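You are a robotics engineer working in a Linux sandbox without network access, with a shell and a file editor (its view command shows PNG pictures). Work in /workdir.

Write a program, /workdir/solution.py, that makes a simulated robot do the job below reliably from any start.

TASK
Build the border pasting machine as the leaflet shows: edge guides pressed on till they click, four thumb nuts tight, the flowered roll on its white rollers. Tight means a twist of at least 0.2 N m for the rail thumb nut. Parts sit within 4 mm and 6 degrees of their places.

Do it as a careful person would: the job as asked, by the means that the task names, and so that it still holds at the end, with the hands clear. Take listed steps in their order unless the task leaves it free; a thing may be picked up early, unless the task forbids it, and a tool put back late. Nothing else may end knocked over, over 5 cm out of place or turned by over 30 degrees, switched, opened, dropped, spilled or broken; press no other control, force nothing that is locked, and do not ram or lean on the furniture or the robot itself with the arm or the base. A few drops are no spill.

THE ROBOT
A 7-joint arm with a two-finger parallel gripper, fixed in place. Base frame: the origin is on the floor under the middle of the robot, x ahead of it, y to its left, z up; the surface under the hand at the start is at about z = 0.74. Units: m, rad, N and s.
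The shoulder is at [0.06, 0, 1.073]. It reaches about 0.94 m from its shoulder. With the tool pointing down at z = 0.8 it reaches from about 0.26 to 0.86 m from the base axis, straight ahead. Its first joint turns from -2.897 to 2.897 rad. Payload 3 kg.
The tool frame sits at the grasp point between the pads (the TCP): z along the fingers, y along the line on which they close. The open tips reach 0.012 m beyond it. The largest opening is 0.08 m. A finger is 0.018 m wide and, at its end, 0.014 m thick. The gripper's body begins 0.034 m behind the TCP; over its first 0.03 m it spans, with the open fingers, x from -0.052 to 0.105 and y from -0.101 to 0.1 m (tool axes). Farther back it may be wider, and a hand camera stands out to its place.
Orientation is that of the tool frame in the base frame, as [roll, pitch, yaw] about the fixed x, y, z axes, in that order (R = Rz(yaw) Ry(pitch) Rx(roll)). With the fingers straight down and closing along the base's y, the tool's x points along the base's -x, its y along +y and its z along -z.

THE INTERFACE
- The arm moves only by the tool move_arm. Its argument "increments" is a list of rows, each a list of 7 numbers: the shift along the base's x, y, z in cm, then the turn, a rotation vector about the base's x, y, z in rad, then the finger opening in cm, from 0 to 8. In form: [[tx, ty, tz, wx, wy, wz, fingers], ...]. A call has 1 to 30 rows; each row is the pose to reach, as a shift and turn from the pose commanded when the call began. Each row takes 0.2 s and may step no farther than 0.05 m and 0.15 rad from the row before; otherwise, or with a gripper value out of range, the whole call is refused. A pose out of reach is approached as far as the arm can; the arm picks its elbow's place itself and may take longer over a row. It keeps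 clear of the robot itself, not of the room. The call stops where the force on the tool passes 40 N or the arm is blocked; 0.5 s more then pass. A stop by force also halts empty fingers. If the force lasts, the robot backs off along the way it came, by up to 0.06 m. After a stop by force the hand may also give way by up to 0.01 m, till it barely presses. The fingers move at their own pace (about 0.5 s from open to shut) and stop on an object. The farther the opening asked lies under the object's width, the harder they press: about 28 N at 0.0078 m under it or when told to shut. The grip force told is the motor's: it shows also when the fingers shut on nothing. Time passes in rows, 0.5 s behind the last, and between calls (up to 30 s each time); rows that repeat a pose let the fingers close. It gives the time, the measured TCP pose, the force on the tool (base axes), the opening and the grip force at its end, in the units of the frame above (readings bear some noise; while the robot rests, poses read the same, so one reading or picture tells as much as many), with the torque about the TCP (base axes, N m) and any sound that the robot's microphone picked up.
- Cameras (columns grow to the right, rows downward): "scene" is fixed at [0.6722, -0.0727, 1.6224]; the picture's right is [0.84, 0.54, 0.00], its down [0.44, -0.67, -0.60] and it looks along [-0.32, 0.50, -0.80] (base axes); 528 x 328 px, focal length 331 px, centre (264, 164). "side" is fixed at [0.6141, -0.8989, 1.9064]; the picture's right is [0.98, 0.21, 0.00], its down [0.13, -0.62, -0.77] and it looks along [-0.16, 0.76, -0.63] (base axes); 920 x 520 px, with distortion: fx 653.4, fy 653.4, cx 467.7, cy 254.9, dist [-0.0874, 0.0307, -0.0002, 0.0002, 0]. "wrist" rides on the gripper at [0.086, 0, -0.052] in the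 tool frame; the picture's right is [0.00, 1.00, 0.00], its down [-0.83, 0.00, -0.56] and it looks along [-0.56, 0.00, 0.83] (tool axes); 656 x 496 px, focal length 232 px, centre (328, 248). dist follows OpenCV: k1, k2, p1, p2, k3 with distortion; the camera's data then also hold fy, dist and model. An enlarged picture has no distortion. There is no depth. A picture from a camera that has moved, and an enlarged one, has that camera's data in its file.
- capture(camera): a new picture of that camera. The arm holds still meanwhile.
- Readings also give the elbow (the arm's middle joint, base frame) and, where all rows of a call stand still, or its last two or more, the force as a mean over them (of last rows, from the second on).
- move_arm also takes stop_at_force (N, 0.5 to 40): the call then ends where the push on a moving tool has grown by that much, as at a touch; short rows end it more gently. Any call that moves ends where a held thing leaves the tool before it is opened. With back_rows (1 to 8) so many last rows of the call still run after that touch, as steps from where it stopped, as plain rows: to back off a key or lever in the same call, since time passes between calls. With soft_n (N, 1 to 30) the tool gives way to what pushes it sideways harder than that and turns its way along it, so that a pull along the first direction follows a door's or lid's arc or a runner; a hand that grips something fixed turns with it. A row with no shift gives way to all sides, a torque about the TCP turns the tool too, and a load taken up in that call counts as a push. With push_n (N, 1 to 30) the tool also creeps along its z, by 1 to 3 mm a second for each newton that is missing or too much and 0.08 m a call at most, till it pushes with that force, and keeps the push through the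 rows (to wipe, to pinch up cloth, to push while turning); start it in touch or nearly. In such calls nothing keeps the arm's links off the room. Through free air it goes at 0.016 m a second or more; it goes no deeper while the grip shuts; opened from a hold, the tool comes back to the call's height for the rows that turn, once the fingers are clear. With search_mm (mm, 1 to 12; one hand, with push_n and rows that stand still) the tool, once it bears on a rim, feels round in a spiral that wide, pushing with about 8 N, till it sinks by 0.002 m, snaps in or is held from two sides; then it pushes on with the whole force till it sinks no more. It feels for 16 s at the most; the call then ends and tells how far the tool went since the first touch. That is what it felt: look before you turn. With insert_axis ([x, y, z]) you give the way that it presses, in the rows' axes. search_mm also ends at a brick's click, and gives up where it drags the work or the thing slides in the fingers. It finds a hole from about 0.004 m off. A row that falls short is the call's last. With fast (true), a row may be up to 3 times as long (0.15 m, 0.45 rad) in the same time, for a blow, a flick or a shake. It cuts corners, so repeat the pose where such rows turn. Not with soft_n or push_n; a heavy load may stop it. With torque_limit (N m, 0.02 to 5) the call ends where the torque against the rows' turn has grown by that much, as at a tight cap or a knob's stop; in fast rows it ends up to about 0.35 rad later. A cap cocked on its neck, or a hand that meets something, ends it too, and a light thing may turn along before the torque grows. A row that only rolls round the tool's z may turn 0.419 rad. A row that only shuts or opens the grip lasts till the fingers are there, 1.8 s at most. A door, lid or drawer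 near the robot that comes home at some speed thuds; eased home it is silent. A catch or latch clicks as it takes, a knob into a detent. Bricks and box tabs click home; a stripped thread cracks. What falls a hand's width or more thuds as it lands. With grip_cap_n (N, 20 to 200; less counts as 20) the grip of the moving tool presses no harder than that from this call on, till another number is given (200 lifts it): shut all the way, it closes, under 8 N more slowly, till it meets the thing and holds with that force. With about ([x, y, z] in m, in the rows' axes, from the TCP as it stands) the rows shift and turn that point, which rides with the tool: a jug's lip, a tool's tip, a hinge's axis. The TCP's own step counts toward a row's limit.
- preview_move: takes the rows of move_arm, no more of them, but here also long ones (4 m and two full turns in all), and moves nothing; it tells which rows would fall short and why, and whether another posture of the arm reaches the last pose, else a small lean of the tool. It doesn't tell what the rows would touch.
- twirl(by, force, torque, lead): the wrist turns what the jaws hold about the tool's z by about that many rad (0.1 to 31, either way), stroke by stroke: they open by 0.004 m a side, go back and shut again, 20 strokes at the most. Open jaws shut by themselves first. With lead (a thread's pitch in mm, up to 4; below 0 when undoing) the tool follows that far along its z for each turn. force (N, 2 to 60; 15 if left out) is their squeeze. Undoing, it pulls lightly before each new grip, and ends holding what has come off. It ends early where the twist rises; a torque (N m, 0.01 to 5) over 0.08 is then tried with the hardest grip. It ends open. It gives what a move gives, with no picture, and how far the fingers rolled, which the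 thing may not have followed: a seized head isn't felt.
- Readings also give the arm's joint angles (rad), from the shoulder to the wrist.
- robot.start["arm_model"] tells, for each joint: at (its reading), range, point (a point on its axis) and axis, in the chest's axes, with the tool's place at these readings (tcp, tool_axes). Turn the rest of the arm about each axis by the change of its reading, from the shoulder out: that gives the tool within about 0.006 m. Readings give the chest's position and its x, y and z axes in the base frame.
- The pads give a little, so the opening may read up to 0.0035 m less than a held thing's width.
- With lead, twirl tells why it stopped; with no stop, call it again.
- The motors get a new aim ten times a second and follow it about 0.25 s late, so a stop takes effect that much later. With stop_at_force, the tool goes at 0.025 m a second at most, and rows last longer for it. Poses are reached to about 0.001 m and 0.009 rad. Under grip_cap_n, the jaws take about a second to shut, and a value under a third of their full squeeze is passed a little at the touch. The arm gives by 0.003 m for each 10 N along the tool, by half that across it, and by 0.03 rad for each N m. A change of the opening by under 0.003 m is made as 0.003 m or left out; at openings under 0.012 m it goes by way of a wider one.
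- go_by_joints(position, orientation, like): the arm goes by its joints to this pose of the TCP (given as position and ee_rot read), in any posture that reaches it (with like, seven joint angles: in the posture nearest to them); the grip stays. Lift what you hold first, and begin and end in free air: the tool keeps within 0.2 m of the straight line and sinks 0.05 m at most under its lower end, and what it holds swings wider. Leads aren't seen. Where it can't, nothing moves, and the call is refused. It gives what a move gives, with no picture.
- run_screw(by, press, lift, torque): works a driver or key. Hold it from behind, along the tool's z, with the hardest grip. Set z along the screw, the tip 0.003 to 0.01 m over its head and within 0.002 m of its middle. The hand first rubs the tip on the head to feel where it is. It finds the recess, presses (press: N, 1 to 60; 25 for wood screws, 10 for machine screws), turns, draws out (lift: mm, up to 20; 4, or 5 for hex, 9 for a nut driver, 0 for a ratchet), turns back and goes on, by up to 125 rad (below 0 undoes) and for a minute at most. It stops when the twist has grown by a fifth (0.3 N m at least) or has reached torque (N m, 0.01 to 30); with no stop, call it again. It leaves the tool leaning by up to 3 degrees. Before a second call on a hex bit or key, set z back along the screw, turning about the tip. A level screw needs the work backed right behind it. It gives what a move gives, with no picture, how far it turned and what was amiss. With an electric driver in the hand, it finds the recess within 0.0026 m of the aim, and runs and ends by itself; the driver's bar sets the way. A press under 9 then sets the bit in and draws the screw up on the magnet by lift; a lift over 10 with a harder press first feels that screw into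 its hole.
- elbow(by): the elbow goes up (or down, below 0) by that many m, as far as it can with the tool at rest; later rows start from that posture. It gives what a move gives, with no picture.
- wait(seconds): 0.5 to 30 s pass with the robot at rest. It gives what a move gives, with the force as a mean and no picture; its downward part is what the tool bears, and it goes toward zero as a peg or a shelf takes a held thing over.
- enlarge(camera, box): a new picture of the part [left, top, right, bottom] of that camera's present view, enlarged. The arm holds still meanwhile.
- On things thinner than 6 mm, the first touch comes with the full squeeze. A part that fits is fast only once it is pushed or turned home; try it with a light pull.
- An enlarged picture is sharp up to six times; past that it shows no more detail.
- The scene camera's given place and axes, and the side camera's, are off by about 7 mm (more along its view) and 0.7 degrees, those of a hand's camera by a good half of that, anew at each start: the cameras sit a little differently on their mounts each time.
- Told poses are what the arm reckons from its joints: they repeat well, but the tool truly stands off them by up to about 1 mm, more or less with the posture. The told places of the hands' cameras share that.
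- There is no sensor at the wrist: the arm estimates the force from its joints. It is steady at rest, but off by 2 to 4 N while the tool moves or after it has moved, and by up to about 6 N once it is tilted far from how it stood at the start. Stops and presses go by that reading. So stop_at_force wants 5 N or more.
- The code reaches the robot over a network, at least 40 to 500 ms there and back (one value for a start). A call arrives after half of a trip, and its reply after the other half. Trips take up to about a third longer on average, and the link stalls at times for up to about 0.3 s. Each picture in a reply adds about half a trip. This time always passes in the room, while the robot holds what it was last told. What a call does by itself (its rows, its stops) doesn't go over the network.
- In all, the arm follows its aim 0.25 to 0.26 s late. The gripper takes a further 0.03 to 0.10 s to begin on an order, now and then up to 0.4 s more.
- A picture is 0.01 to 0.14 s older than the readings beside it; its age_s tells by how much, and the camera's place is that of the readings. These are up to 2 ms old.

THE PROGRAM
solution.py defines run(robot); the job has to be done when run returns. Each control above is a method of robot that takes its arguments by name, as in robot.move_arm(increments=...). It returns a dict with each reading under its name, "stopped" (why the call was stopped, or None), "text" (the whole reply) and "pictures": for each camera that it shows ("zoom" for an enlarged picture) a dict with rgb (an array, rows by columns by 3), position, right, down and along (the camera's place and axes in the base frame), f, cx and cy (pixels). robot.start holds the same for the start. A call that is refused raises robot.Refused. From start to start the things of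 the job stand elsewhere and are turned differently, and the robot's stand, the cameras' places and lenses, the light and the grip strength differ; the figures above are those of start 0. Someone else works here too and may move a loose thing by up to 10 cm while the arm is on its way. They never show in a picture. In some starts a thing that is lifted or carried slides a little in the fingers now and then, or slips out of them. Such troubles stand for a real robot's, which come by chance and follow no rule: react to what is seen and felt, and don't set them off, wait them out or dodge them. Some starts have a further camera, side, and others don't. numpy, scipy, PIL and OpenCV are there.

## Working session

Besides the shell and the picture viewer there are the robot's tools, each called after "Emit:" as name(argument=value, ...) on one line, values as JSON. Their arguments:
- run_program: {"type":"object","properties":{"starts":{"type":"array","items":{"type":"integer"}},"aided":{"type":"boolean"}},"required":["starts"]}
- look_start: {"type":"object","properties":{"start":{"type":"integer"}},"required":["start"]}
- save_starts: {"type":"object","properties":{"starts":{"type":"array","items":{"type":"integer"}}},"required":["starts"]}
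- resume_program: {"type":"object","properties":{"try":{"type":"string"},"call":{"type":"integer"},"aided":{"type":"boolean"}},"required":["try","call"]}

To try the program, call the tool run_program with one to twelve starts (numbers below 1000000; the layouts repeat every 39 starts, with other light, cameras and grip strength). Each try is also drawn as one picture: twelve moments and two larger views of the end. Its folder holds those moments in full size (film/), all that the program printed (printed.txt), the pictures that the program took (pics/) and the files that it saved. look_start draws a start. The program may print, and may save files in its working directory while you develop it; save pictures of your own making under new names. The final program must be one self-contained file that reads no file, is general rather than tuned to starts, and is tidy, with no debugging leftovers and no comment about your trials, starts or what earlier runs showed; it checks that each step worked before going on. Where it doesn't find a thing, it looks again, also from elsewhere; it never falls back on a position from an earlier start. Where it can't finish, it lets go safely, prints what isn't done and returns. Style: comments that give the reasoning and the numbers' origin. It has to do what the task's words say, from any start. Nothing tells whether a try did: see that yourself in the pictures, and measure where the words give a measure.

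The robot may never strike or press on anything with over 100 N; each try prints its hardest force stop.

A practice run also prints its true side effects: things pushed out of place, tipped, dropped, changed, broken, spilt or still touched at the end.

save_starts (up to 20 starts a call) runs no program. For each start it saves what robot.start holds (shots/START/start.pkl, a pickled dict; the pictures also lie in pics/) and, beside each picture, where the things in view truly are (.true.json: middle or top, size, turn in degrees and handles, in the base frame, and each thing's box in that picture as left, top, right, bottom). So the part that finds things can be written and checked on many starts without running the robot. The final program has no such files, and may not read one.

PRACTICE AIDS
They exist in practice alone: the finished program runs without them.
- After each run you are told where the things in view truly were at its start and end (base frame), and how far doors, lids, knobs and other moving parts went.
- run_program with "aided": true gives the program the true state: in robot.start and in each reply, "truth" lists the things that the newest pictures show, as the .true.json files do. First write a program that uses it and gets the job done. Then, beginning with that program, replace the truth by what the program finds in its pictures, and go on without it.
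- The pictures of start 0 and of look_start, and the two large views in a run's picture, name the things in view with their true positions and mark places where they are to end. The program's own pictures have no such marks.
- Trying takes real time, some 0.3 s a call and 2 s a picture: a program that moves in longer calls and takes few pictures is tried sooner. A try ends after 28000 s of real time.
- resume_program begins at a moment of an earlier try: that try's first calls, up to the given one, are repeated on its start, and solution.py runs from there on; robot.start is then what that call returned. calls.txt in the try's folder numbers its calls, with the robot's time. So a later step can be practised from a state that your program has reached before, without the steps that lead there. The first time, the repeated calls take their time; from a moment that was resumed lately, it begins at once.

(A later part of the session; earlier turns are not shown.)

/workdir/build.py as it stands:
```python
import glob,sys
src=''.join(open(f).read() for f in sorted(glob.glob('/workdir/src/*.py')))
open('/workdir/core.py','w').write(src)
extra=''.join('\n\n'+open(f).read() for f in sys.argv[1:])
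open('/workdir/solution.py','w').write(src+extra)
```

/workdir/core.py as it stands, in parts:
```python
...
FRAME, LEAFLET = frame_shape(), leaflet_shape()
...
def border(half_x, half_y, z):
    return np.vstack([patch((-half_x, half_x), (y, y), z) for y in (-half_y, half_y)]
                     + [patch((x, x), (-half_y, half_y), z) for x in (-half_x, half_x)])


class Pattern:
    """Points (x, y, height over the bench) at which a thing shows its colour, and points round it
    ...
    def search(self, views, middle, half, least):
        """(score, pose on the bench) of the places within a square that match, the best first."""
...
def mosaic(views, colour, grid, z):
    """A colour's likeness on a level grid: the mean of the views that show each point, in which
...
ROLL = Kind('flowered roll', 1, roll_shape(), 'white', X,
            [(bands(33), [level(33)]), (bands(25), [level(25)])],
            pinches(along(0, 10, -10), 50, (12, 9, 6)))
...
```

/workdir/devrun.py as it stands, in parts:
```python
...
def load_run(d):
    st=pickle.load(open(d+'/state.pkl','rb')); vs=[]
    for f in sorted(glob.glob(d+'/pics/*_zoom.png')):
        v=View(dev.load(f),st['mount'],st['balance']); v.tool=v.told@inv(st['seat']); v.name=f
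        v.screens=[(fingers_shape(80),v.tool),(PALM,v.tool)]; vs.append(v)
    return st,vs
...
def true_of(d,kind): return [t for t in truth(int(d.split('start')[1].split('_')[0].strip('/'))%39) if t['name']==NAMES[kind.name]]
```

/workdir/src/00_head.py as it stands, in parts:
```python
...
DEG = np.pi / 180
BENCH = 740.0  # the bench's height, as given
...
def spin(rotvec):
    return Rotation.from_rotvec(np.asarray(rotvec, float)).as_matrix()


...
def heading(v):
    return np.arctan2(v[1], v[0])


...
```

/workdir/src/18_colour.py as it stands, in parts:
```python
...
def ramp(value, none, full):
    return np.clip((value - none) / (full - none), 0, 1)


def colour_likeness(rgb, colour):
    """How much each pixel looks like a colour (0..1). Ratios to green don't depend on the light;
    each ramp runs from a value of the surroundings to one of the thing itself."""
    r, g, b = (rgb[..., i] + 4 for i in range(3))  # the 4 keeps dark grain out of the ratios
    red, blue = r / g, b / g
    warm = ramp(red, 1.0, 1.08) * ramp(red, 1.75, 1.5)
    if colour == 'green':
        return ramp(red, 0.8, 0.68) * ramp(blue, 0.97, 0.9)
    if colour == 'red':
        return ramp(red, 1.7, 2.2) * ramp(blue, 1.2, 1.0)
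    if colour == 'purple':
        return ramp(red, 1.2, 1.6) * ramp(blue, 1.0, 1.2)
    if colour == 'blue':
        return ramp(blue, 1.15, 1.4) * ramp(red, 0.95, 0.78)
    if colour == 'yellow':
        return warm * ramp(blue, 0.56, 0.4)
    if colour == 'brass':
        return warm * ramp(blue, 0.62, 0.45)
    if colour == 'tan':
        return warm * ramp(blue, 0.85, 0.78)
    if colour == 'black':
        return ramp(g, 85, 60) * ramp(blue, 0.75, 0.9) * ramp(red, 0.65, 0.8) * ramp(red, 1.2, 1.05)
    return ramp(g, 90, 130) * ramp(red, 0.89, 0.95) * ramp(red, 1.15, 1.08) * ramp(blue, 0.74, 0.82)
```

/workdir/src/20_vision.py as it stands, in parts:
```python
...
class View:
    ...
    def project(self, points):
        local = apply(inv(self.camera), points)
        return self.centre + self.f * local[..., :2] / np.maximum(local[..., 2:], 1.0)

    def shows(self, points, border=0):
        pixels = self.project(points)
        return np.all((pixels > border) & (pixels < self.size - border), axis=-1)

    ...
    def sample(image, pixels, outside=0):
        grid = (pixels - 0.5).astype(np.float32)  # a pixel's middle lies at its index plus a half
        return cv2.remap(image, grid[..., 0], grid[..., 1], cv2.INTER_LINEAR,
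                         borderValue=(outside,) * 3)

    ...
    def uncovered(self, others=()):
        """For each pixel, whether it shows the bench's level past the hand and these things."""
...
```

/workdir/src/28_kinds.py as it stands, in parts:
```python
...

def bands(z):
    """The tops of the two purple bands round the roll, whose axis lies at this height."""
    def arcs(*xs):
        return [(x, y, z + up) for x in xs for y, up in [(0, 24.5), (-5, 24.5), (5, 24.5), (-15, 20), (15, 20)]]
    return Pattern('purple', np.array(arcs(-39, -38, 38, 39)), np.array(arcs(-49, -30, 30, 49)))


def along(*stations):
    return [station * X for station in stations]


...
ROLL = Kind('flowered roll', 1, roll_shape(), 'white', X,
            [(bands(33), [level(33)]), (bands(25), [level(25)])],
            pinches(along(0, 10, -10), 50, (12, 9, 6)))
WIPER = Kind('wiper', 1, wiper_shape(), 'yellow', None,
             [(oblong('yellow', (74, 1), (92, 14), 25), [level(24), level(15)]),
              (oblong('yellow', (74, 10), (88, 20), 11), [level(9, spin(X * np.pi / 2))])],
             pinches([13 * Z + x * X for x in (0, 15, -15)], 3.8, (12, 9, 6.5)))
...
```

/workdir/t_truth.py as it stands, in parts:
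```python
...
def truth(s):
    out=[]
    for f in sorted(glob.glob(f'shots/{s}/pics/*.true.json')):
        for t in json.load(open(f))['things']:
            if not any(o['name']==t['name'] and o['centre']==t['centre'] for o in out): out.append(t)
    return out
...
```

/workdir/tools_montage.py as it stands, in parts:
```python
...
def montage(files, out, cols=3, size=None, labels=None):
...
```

```bash
cd /workdir && cat x_survey.py devrun.py dbg.py t_det.py tools_montage.py t_truth.py
```

```text
def run(robot):
    import pickle
    seen = {}
    class Spy:
        start = robot.start
        def __getattr__(self, name):
            def call(**k):
                r = getattr(robot, name)(**k)
                for t in r.get('truth', ()): seen[(t['name'], tuple(np.round(t['centre'], 2)))] = t
                return r
            return call
    bench = Bench(Spy())
    where, views = bench.survey_views()
    fits = bench.stand_frame_and_leaflet(where, views)
    close = bench.calibrate(views)
    arm = bench.arm
    bench.overview(*(bench.frame[:2, 3] - 200 * toward(arm.azimuth(bench.frame[:3, 3]))[:2]))
    bench.camera.picture(apply(arm.tool, corners_round(np.zeros(3), (12, 58, 14))))
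    arm.set_opening(0); arm.set_opening(0)
    bench.camera.picture(apply(arm.tool, corners_round(np.zeros(3), (12, 20, 14))))
    arm.set_opening(80)
    small = [(GUIDE if 'guide' in n else NUT, t) for (n, _), t in seen.items() if n in ('edge guide', 'rail thumb nut')]
    bench.fixtures.append((Shape().block((-2000, 2000), (-2000, 2000), (0, BENCH + 1)), np.eye(4)))
    for (n, _), t in seen.items():
        for k in (PASTE, ROLL, WIPER):
            if k.name.split()[0] in n and 'trough' not in n: bench.parts.append(Part(k, flat(*np.array(t['centre']) * 1000, (t['yaw'] + 90) * DEG)))
    looks = []
    for kind, t in sorted(small, key=lambda kt: heading(kt[1]['centre'])):
        part = Part(kind, pose(None, np.array(t['centre']) * 1000))
        looks.append((kind.name, t, len(bench.close_views(part))))
    print([round(q, 2) for _, q in fits], len(bench.fixtures), len(views), len(close), [n for _, _, n in looks], arm.joints[2])
    pickle.dump(dict(mount=bench.camera.mount, seat=bench.camera.seat, balance=bench.camera.balance, frame=bench.frame, fixtures=[w for _, w in bench.fixtures], n=len(views), m=len(close), looks=looks, seen=list(seen.values())), open('state.pkl', 'wb'))
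from core import *
import core,dev,time,glob,pickle
from PIL import Image
from tools_montage import montage
exec(open('dbg.py').read())
def load_run(d):
    st=pickle.load(open(d+'/state.pkl','rb')); vs=[]
    for f in sorted(glob.glob(d+'/pics/*_zoom.png')):
        v=View(dev.load(f),st['mount'],st['balance']); v.tool=v.told@inv(st['seat']); v.name=f
        v.screens=[(fingers_shape(80),v.tool),(PALM,v.tool)]; vs.append(v)
    return st,vs
from t_truth import truth
NAMES={'paste roller':'ribbed paste roller','press roller':'press roller','white roller':'idler roller','flowered roll':'flowered border roll','wiper':'wiper bar','rail':'keeper rail','trough':'paste trough','edge guide':'edge guide','thumb nut':'rail thumb nut'}
def true_of(d,kind): return [t for t in truth(int(d.split('start')[1].split('_')[0].strip('/'))%39) if t['name']==NAMES[kind.name]]
def overlay(view, items, crop=False):
    im=np.clip(view.rgb,0,255).astype(np.uint8).copy(); pts=[]
    for shape,where,*rest in items:
        e=Edges(view,shape,'white',where,1.0,rest[0] if rest else ())
        if not e.count: continue
        pts.append(e.pixels)
        for p,r in zip(e.pixels,e.rim):
            cv2.circle(im,(int((p[0]-.5)*16),int((p[1]-.5)*16)),14,(255,0,255) if r else (0,255,255),-1,cv2.LINE_AA,4)
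    if crop and pts:
        pts=np.vstack(pts); a=np.maximum(pts.min(0)-30,0).astype(int); b=(pts.max(0)+30).astype(int); im=im[a[1]:b[1],a[0]:b[0]]
    return im
from devrun import *
import sys
for d in sys.argv[1:]:
    st,vs=load_run(d); vs=vs[:st['n']+4]; t=time.time()
    for v in vs: v.uncovered([(FRAME,st['frame']),(LEAFLET,st['fixtures'][1])])
    line=[]
    for k in KINDS:
        T=np.array([t_['centre'] for t_ in true_of(d,k)])*1000
        f=sorted([s for p,_ in k.sights for s in p.search(vs,st['frame'][:3,3],520,.2)],key=lambda s:-s[0])
        good=[max([sc for sc,w in f if np.linalg.norm(w[:2,3]-c[:2])<8],default=0) for c in T]
        bad=[sc for sc,w in f if np.linalg.norm(w[:2,3]-T[:,:2],axis=1).min()>k.half.max()]
        line.append('%s %s|%s'%(k.name.split()[0],' '.join('%d'%(100*g) for g in good),' '.join('%d'%(100*g) for g in bad[:3])))
    print(d[-7:],'; '.join(line),'%.0fs'%(time.time()-t))
import sys
from PIL import Image, ImageDraw
def montage(files, out, cols=3, size=None, labels=None):
    ims=[Image.open(f).convert('RGB') if isinstance(f,str) else f for f in files]
    if size is None: size=ims[0].size
    rows=(len(ims)+cols-1)//cols
    M=Image.new('RGB',(size[0]*cols,size[1]*rows))
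    for i,im in enumerate(ims):
        im=im.copy(); s=min(size[0]/im.size[0],size[1]/im.size[1]); im=im.resize((int(im.size[0]*s),int(im.size[1]*s)),Image.LANCZOS)
        d=ImageDraw.Draw(im); t=str(labels[i]) if labels else (files[i][-30:] if isinstance(files[i],str) else str(i))
        d.rectangle([0,0,6*len(t)+4,12],fill=(0,0,0)); d.text((2,0),t,fill=(255,255,0))
        M.paste(im,((i%cols)*size[0],(i//cols)*size[1]))
    M.save(out)
if __name__=='__main__':
    montage(sys.argv[3:],sys.argv[1],int(sys.argv[2]))
import json,glob,pickle,numpy as np
def truth(s):
    out=[]
    for f in sorted(glob.glob(f'shots/{s}/pics/*.true.json')):
        for t in json.load(open(f))['things']:
            if not any(o['name']==t['name'] and o['centre']==t['centre'] for o in out): out.append(t)
    return out
if __name__=='__main__':
  for s in range(39):
    T=truth(s); d=pickle.load(open(f'shots/{s}/start.pkl','rb'))
    g=lambda n:[t for t in T if t['name']==n]
    f=lambda t:"(%.3f %.3f %.3f y%d t%d)"%(*t['centre'],t['yaw'],t['tilt'])
    print(s,len(T),'side' in d['pictures'],'F',f(g('pasting machine frame')[0]),'R',f(g('ribbed paste roller')[0]),'T',f(g('paste trough')[0]),'G',*[f(t) for t in g('edge guide')], 'N',[ (t['tilt'],t['centre'][2]) for t in g('rail thumb nut')])
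```

View /workdir/start0/pics/000_scene.png

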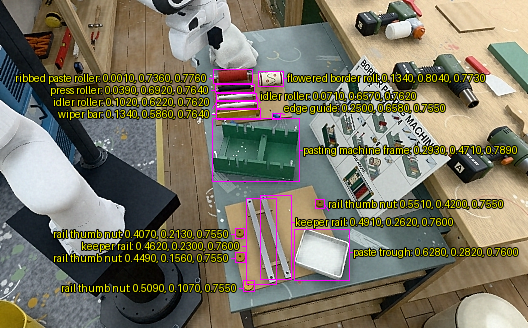

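View /workdir/start0/pics/000_wrist.png

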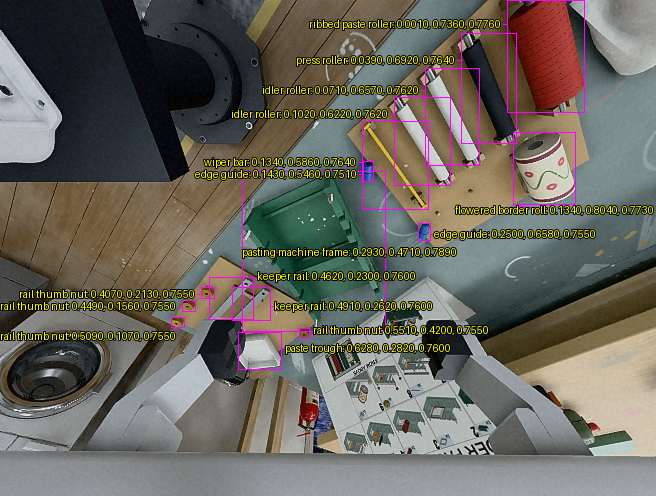

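```bash
cd /workdir && python -c "
from tools_montage import montage
import glob
f=sorted(glob.glob('runs/009_start8/pics/*_zoom.png'))
print(len(f))
montage(f[:14],'v/a.png',4,(492,372))
montage(f[14:],'v/b.png',5,(328,248))
"; python -c "
from t_truth import *
for t in truth(8): print(t)
" | cut -c1-330
```

```text
28
{'name': 'pasting machine frame', 'centre': [0.376, 0.404, 0.789], 'size': [0.256, 0.16, 0.099], 'yaw': -42.0, 'tilt': 0, 'foot_top_z': [0.74, 0.839], 'box': [227, 114, 297, 200]}
{'name': 'ribbed paste roller', 'centre': [0.049, 0.636, 0.776], 'size': [0.043, 0.043, 0.152], 'yaw': -44.0, 'tilt': 90, 'foot_top_z': [0.754, 0.797], 'box': [211, 264, 280, 297]}
{'name': 'press roller', 'centre': [0.091, 0.596, 0.764], 'size': [0.02, 0.02, 0.152], 'yaw': -44.0, 'tilt': 90, 'foot_top_z': [0.754, 0.774], 'box': [221, 250, 285, 271]}
{'name': 'idler roller', 'centre': [0.125, 0.563, 0.762], 'size': [0.016, 0.016, 0.152], 'yaw': -44.0, 'tilt': 90, 'foot_top_z': [0.754, 0.77], 'box': [228, 234, 290, 253]}
{'name': 'idler roller', 'centre': [0.158, 0.53, 0.762], 'size': [0.016, 0.016, 0.152], 'yaw': -44.0, 'tilt': 90, 'foot_top_z': [0.754, 0.77], 'box': [234, 220, 293, 237]}
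{'name': 'wiper bar', 'centre': [0.257, 0.503, 0.749], 'size': [0.01, 0.159, 0.026], 'yaw': 67.0, 'tilt': 91, 'foot_top_z': [0.74, 0.758], 'box': [225, 192, 284, 210]}
{'name': 'flowered border roll', 'centre': [0.177, 0.714, 0.773], 'size': [0.05, 0.05, 0.09], 'yaw': -44.0, 'tilt': 90, 'foot_top_z': [0.748, 0.798], 'box': [167, 236, 212, 267]}
{'name': 'paste trough', 'centre': [0.699, 0.294, 0.76], 'size': [0.102, 0.126, 0.025], 'yaw': -61.0, 'tilt': 5, 'foot_top_z': [0.74, 0.779], 'box': [227, 88, 269, 113]}
{'name': 'keeper rail', 'centre': [0.54, 0.148, 0.76], 'size': [0.256, 0.016, 0.008], 'yaw': -42.0, 'tilt': 0, 'foot_top_z': [0.756, 0.764], 'box': [297, 91, 312, 132]}
{'name': 'keeper rail', 'centre': [0.569, 0.18, 0.76], 'size': [0.256, 0.016, 0.008], 'yaw': -42.0, 'tilt': 0, 'foot_top_z': [0.756, 0.764], 'box': [284, 89, 301, 131]}
{'name': 'edge guide', 'centre': [0.396, 0.587, 0.748], 'size': [0.015, 0.015, 0.028], 'yaw': -3.0, 'tilt': 90, 'foot_top_z': [0.737, 0.758], 'box': [201, 176, 212, 184]}
{'name': 'edge guide', 'centre': [0.283, 0.613, 0.755], 'size': [0.015, 0.015, 0.028], 'yaw': -77.0, 'tilt': 91, 'foot_top_z': [0.748, 0.763], 'box': [207, 203, 219, 213]}
{'name': 'rail thumb nut', 'centre': [0.59, 0.411, 0.747], 'size': [0.026, 0.026, 0.014], 'yaw': 70.0, 'tilt': 0, 'foot_top_z': [0.74, 0.754], 'box': [229, 123, 237, 130]}
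{'name': 'rail thumb nut', 'centre': [0.412, 0.18, 0.755], 'size': [0.026, 0.026, 0.014], 'yaw': 70.0, 'tilt': 0, 'foot_top_z': [0.748, 0.762], 'box': [314, 129, 322, 136]}
{'name': 'rail thumb nut', 'centre': [0.525, 0.042, 0.753], 'size': [0.026, 0.026, 0.014], 'yaw': 136.0, 'tilt': 90, 'foot_top_z': [0.737, 0.768]}
{'name': 'rail thumb nut', 'centre': [0.517, 0.305, 0.755], 'size': [0.026, 0.026, 0.014], 'yaw': -121.0, 'tilt': 0, 'foot_top_z': [0.748, 0.762], 'box': [266, 123, 274, 130]}
```

View /workdir/v/a.png

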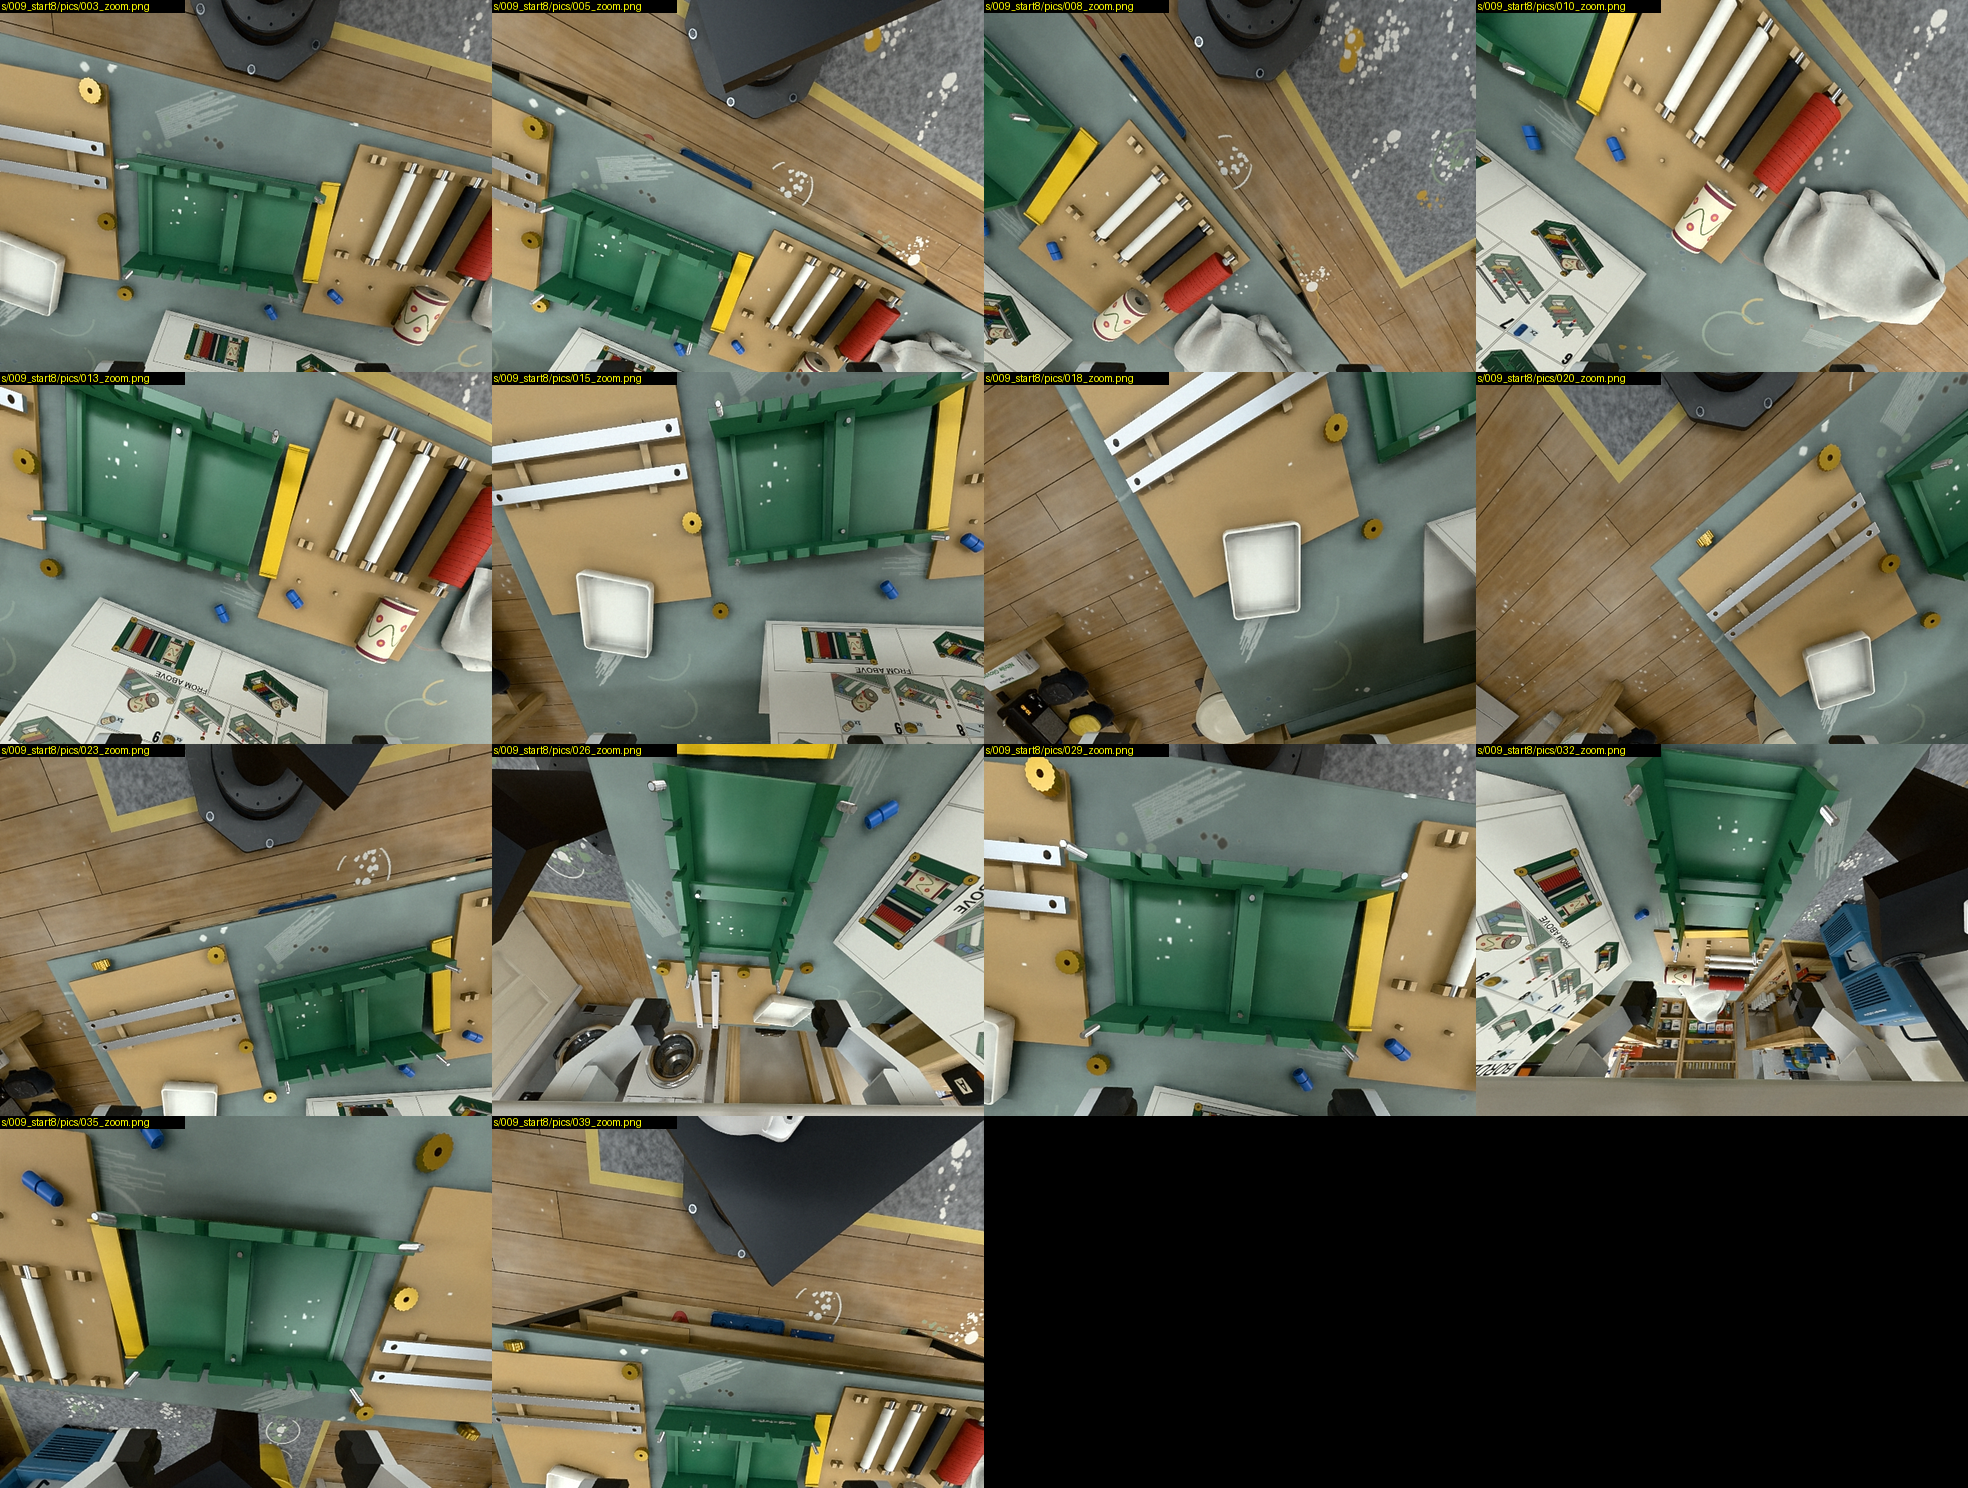

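View /workdir/v/b.png

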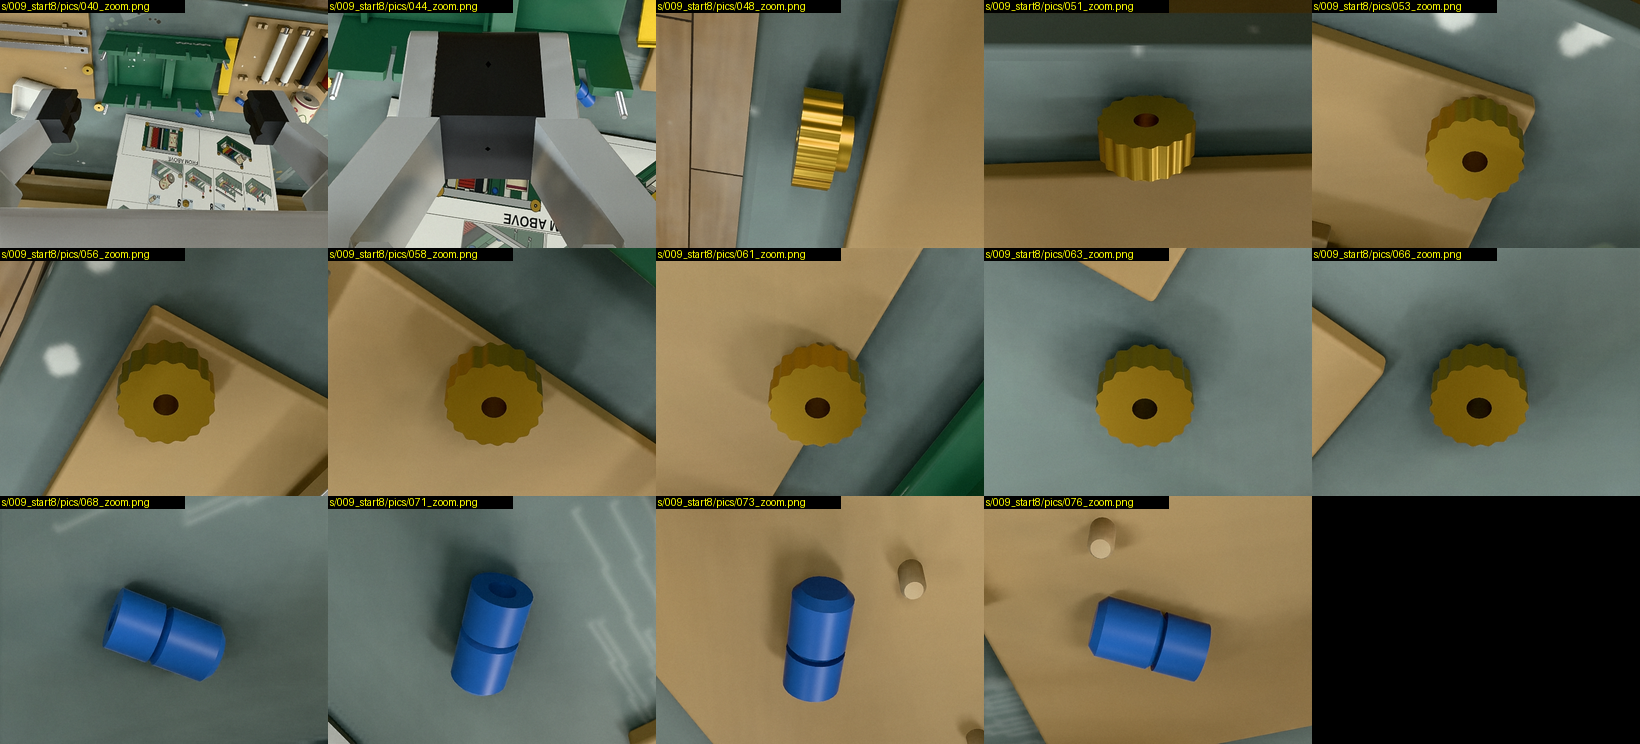

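```bash
cd /workdir && cat > t_roll.py <<'E'
from devrun import *
ims=[]
for s in (1,3,8,13,19,24,25,27,34,38):
    d=f'runs/009_start{s}'; st,vs=load_run(d); vs=vs[:st['n']+4]
    t=true_of(d,ROLL)[0]; c=np.array(t['centre'])*1000
    ax=np.arange(-70,70,0.7); R=spin(Z*(t['yaw']+90)*DEG)[:2,:2]
    grid=c[:2]+np.stack(np.meshgrid(ax,ax),-1)@R.T
    v=min([v for v in vs if v.shows(c,40)],key=lambda v:np.linalg.norm(v.eye-c))
    rgb=v.sample(v.rgb,v.project(np.dstack([grid,np.full(grid.shape[:2],c[2]+24)])))
    m=[mosaic(vs,k,grid,c[2]+24) for k in ('purple','white')]
    ims.append(Image.fromarray(np.vstack([np.clip(rgb,0,255)]+[np.dstack([k*255]*3) for k in m]).astype(np.uint8)))
    print(s,c[2],rgb[100,100+54].round(),rgb[100,100-54].round())
montage(ims,'v/a.png',10,(200,600))
E
python t_roll.py
```

```text
1 773.0 [142.  83.  92.] [147.  90.  97.]
3 773.0 [148. 104. 105.] [177. 149. 143.]
8 773.0 [143.  78.  89.] [190. 161. 151.]
13 773.0 [207. 177. 167.] [142.  77.  89.]
19 773.0 [201. 171. 165.] [149.  84.  97.]
24 773.0 [177. 130. 133.] [152.  91. 102.]
25 773.0 [141.  82.  89.] [179. 142. 135.]
27 773.0 [141.  82.  90.] [203. 182. 168.]
34 773.0 [141.  82.  91.] [159. 110. 115.]
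38 773.0 [173. 163. 163.] [140.  91.  98.]
```

View /workdir/v/a.png

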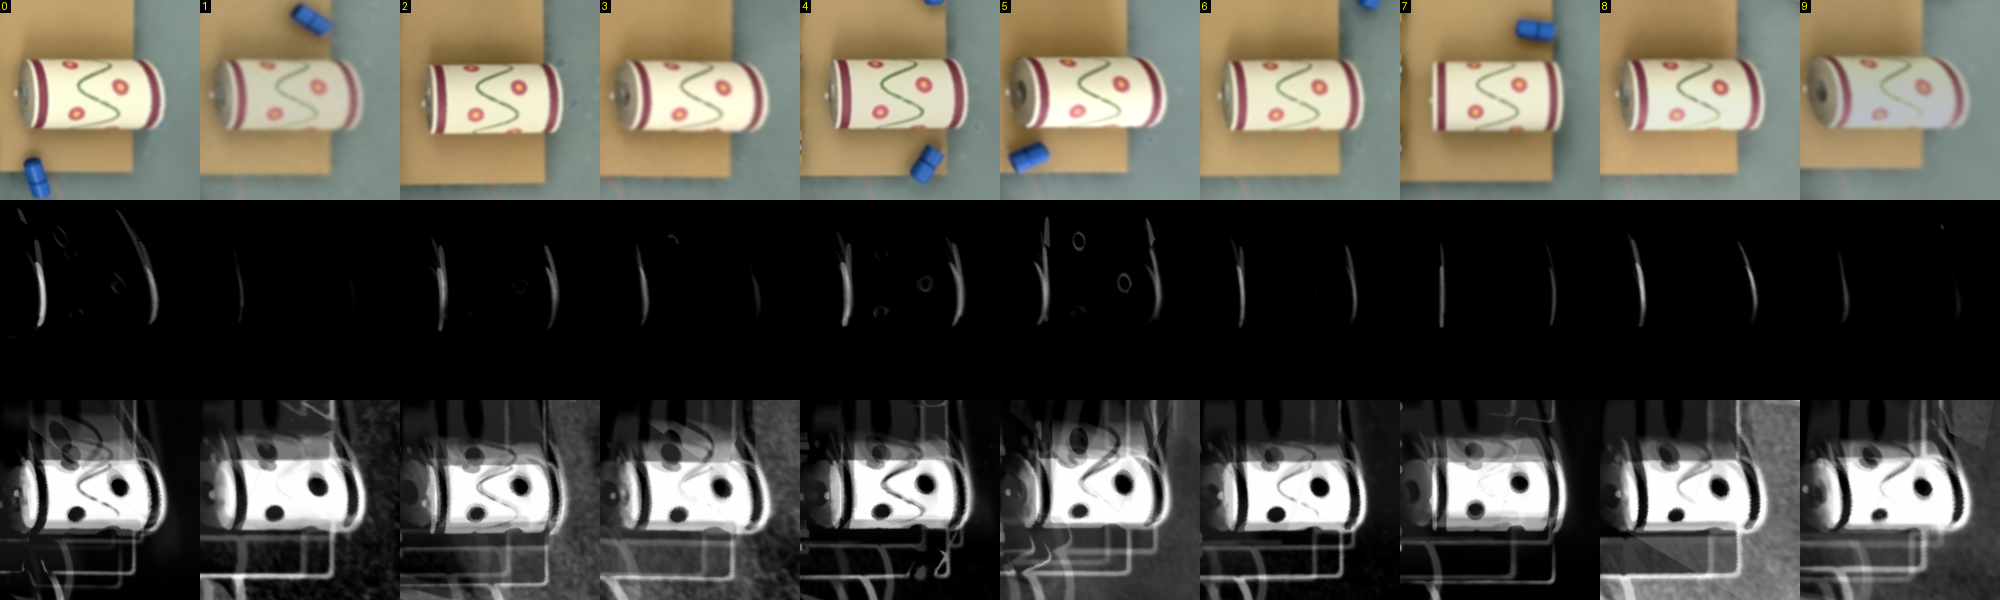

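```bash
cd /workdir && python - <<'E'
import re
p='src/28_kinds.py'; s=open(p).read()
a=s.index('def bands(z):'); b=s.index('def along(')
s=s[:a]+'''def banded(z):
    """The roll's pale middle between its two dark bands; its axis lies at this height."""
    def arcs(xs):
        return [(x, y, z + up) for x in xs for y, up in [(0, 24), (-7, 24), (7, 24), (-14, 20), (14, 20)]]
    return Pattern('white', np.array(arcs(range(-32, 33, 4))),
                   np.vstack([arcs([-39, -38, 38, 39] * 3), border(58, 42, z)]))


'''+s[b:]
s=s.replace('bands(33)','banded(33)').replace('bands(25)','banded(25)')
open(p,'w').write(s)
p='src/18_colour.py'; s=open(p).read()
s=s.replace("""    if colour == 'purple':
        return ramp(red, 1.2, 1.6) * ramp(blue, 1.0, 1.2)
""","")
open(p,'w').write(s)
E
python build.py; cat > t_roll.py <<'E'
from devrun import *
for s in (1,3,8,13,19,24,25,27,34,38):
    d=f'runs/009_start{s}'; st,vs=load_run(d); vs=vs[:st['n']+4]
    for v in vs: v.uncovered([(FRAME,st['frame']),(LEAFLET,st['fixtures'][1])])
    out=[]
    for k in (ROLL,WIPER):
      c=np.array(true_of(d,k)[0]['centre'])*1000
      f=sorted([s_ for p,_ in k.sights for s_ in p.search(vs,st['frame'][:3,3],520,.2)],key=lambda s:-s[0])
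      out.append(' '.join('%.2f@%d'%(sc,np.linalg.norm(w[:2,3]-c[:2])) for sc,w in f[:7]))
    print(s,' | '.join(out))
E
python t_roll.py
```

```text
1 0.81@3 0.75@5 0.58@821 0.56@23 0.56@398 0.55@403 0.55@377 | 0.83@1 0.64@6 0.56@604 0.55@582 0.42@633 0.42@635 0.41@799
3 0.76@3 0.74@4 0.57@24 0.53@722 0.52@713 0.52@688 0.51@414 | 0.88@8 0.62@9 0.54@715 0.43@594 0.42@549 0.41@529 0.40@713
8 0.76@2 0.70@3 0.70@151 0.65@729 0.60@153 0.59@153 0.57@720 | 0.85@1 0.71@604 0.64@599 0.59@3 0.49@580 0.46@547 0.40@47
13 0.74@0 0.65@7 0.64@792 0.63@673 0.63@655 0.62@688 0.62@827 | 0.95@3 0.63@3 0.51@614 0.47@582 0.46@717 0.44@816 0.40@724
19 0.79@5 0.70@6 0.67@1040 0.64@1043 0.58@657 0.57@673 0.56@639 | 0.86@3 0.64@6 0.61@612 0.58@591 0.52@570 0.46@726 0.46@729
24 0.73@0 0.65@4 0.56@537 0.56@21 0.52@543 0.48@633 0.48@272 | 0.96@1 0.85@427 0.80@406 0.80@411 0.51@574 0.51@586 0.49@457
25 0.81@3 0.75@4 0.64@1035 0.64@1027 0.64@812 0.60@821 0.58@20 | 0.89@4 0.66@501 0.62@2 0.58@580 0.58@571 0.56@585 0.50@793
27 0.83@5 0.75@7 0.57@830 0.49@432 0.49@482 0.49@468 0.48@418 | 0.85@2 0.77@694 0.72@545 0.72@532 0.66@4 0.66@690 0.65@685
34 0.73@1 0.70@6 0.62@627 0.59@647 0.59@629 0.59@133 0.59@1051 | 0.85@2 0.67@8 0.55@667 0.53@675 0.40@657 0.39@712 0.39@722
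38 0.76@1 0.66@613 0.64@10 0.63@609 0.57@13 0.55@21 0.55@1074 | 0.90@3 0.71@515 0.62@7 0.39@871 0.37@583 0.37@859 0.35@807
```

```bash
cd /workdir && cat > t_bench.py <<'E'
from devrun import *
ims=[]
for s in (1,3,8,13,19,24,25,27,34,38):
    d=f'runs/009_start{s}'; st,vs=load_run(d); vs=vs[:st['n']+4]
    for v in vs:
        v.uncovered([(FRAME,st['frame']),(LEAFLET,st['fixtures'][1])])
        r,g,b=(v.rgb[...,i]+4 for i in range(3))
        v.maps['bench']=(ramp(np.abs(r/g-.875),.07,.04)*ramp(np.abs(b/g-.955),.06,.035)*ramp(g,60,80)).astype(np.float32)
    c=st['frame'][:3,3]; az=heading(c)
    ax=np.arange(-800,800,4.); ay=np.arange(-450,500,4.); R=spin(Z*(az+np.pi/2))[:2,:2]
    grid=c[:2]+np.stack(np.meshgrid(ax,-ay),-1)@R.T
    m=[mosaic(vs,k,grid,BENCH+z) for k,z in (('white',15),('bench',0),('tan',8))]
    ims.append(Image.fromarray((np.dstack(m)*255).astype(np.uint8)))
montage(ims,'v/a.png',4,(480,285))
E
python t_bench.py
```

```text
(no output)
```

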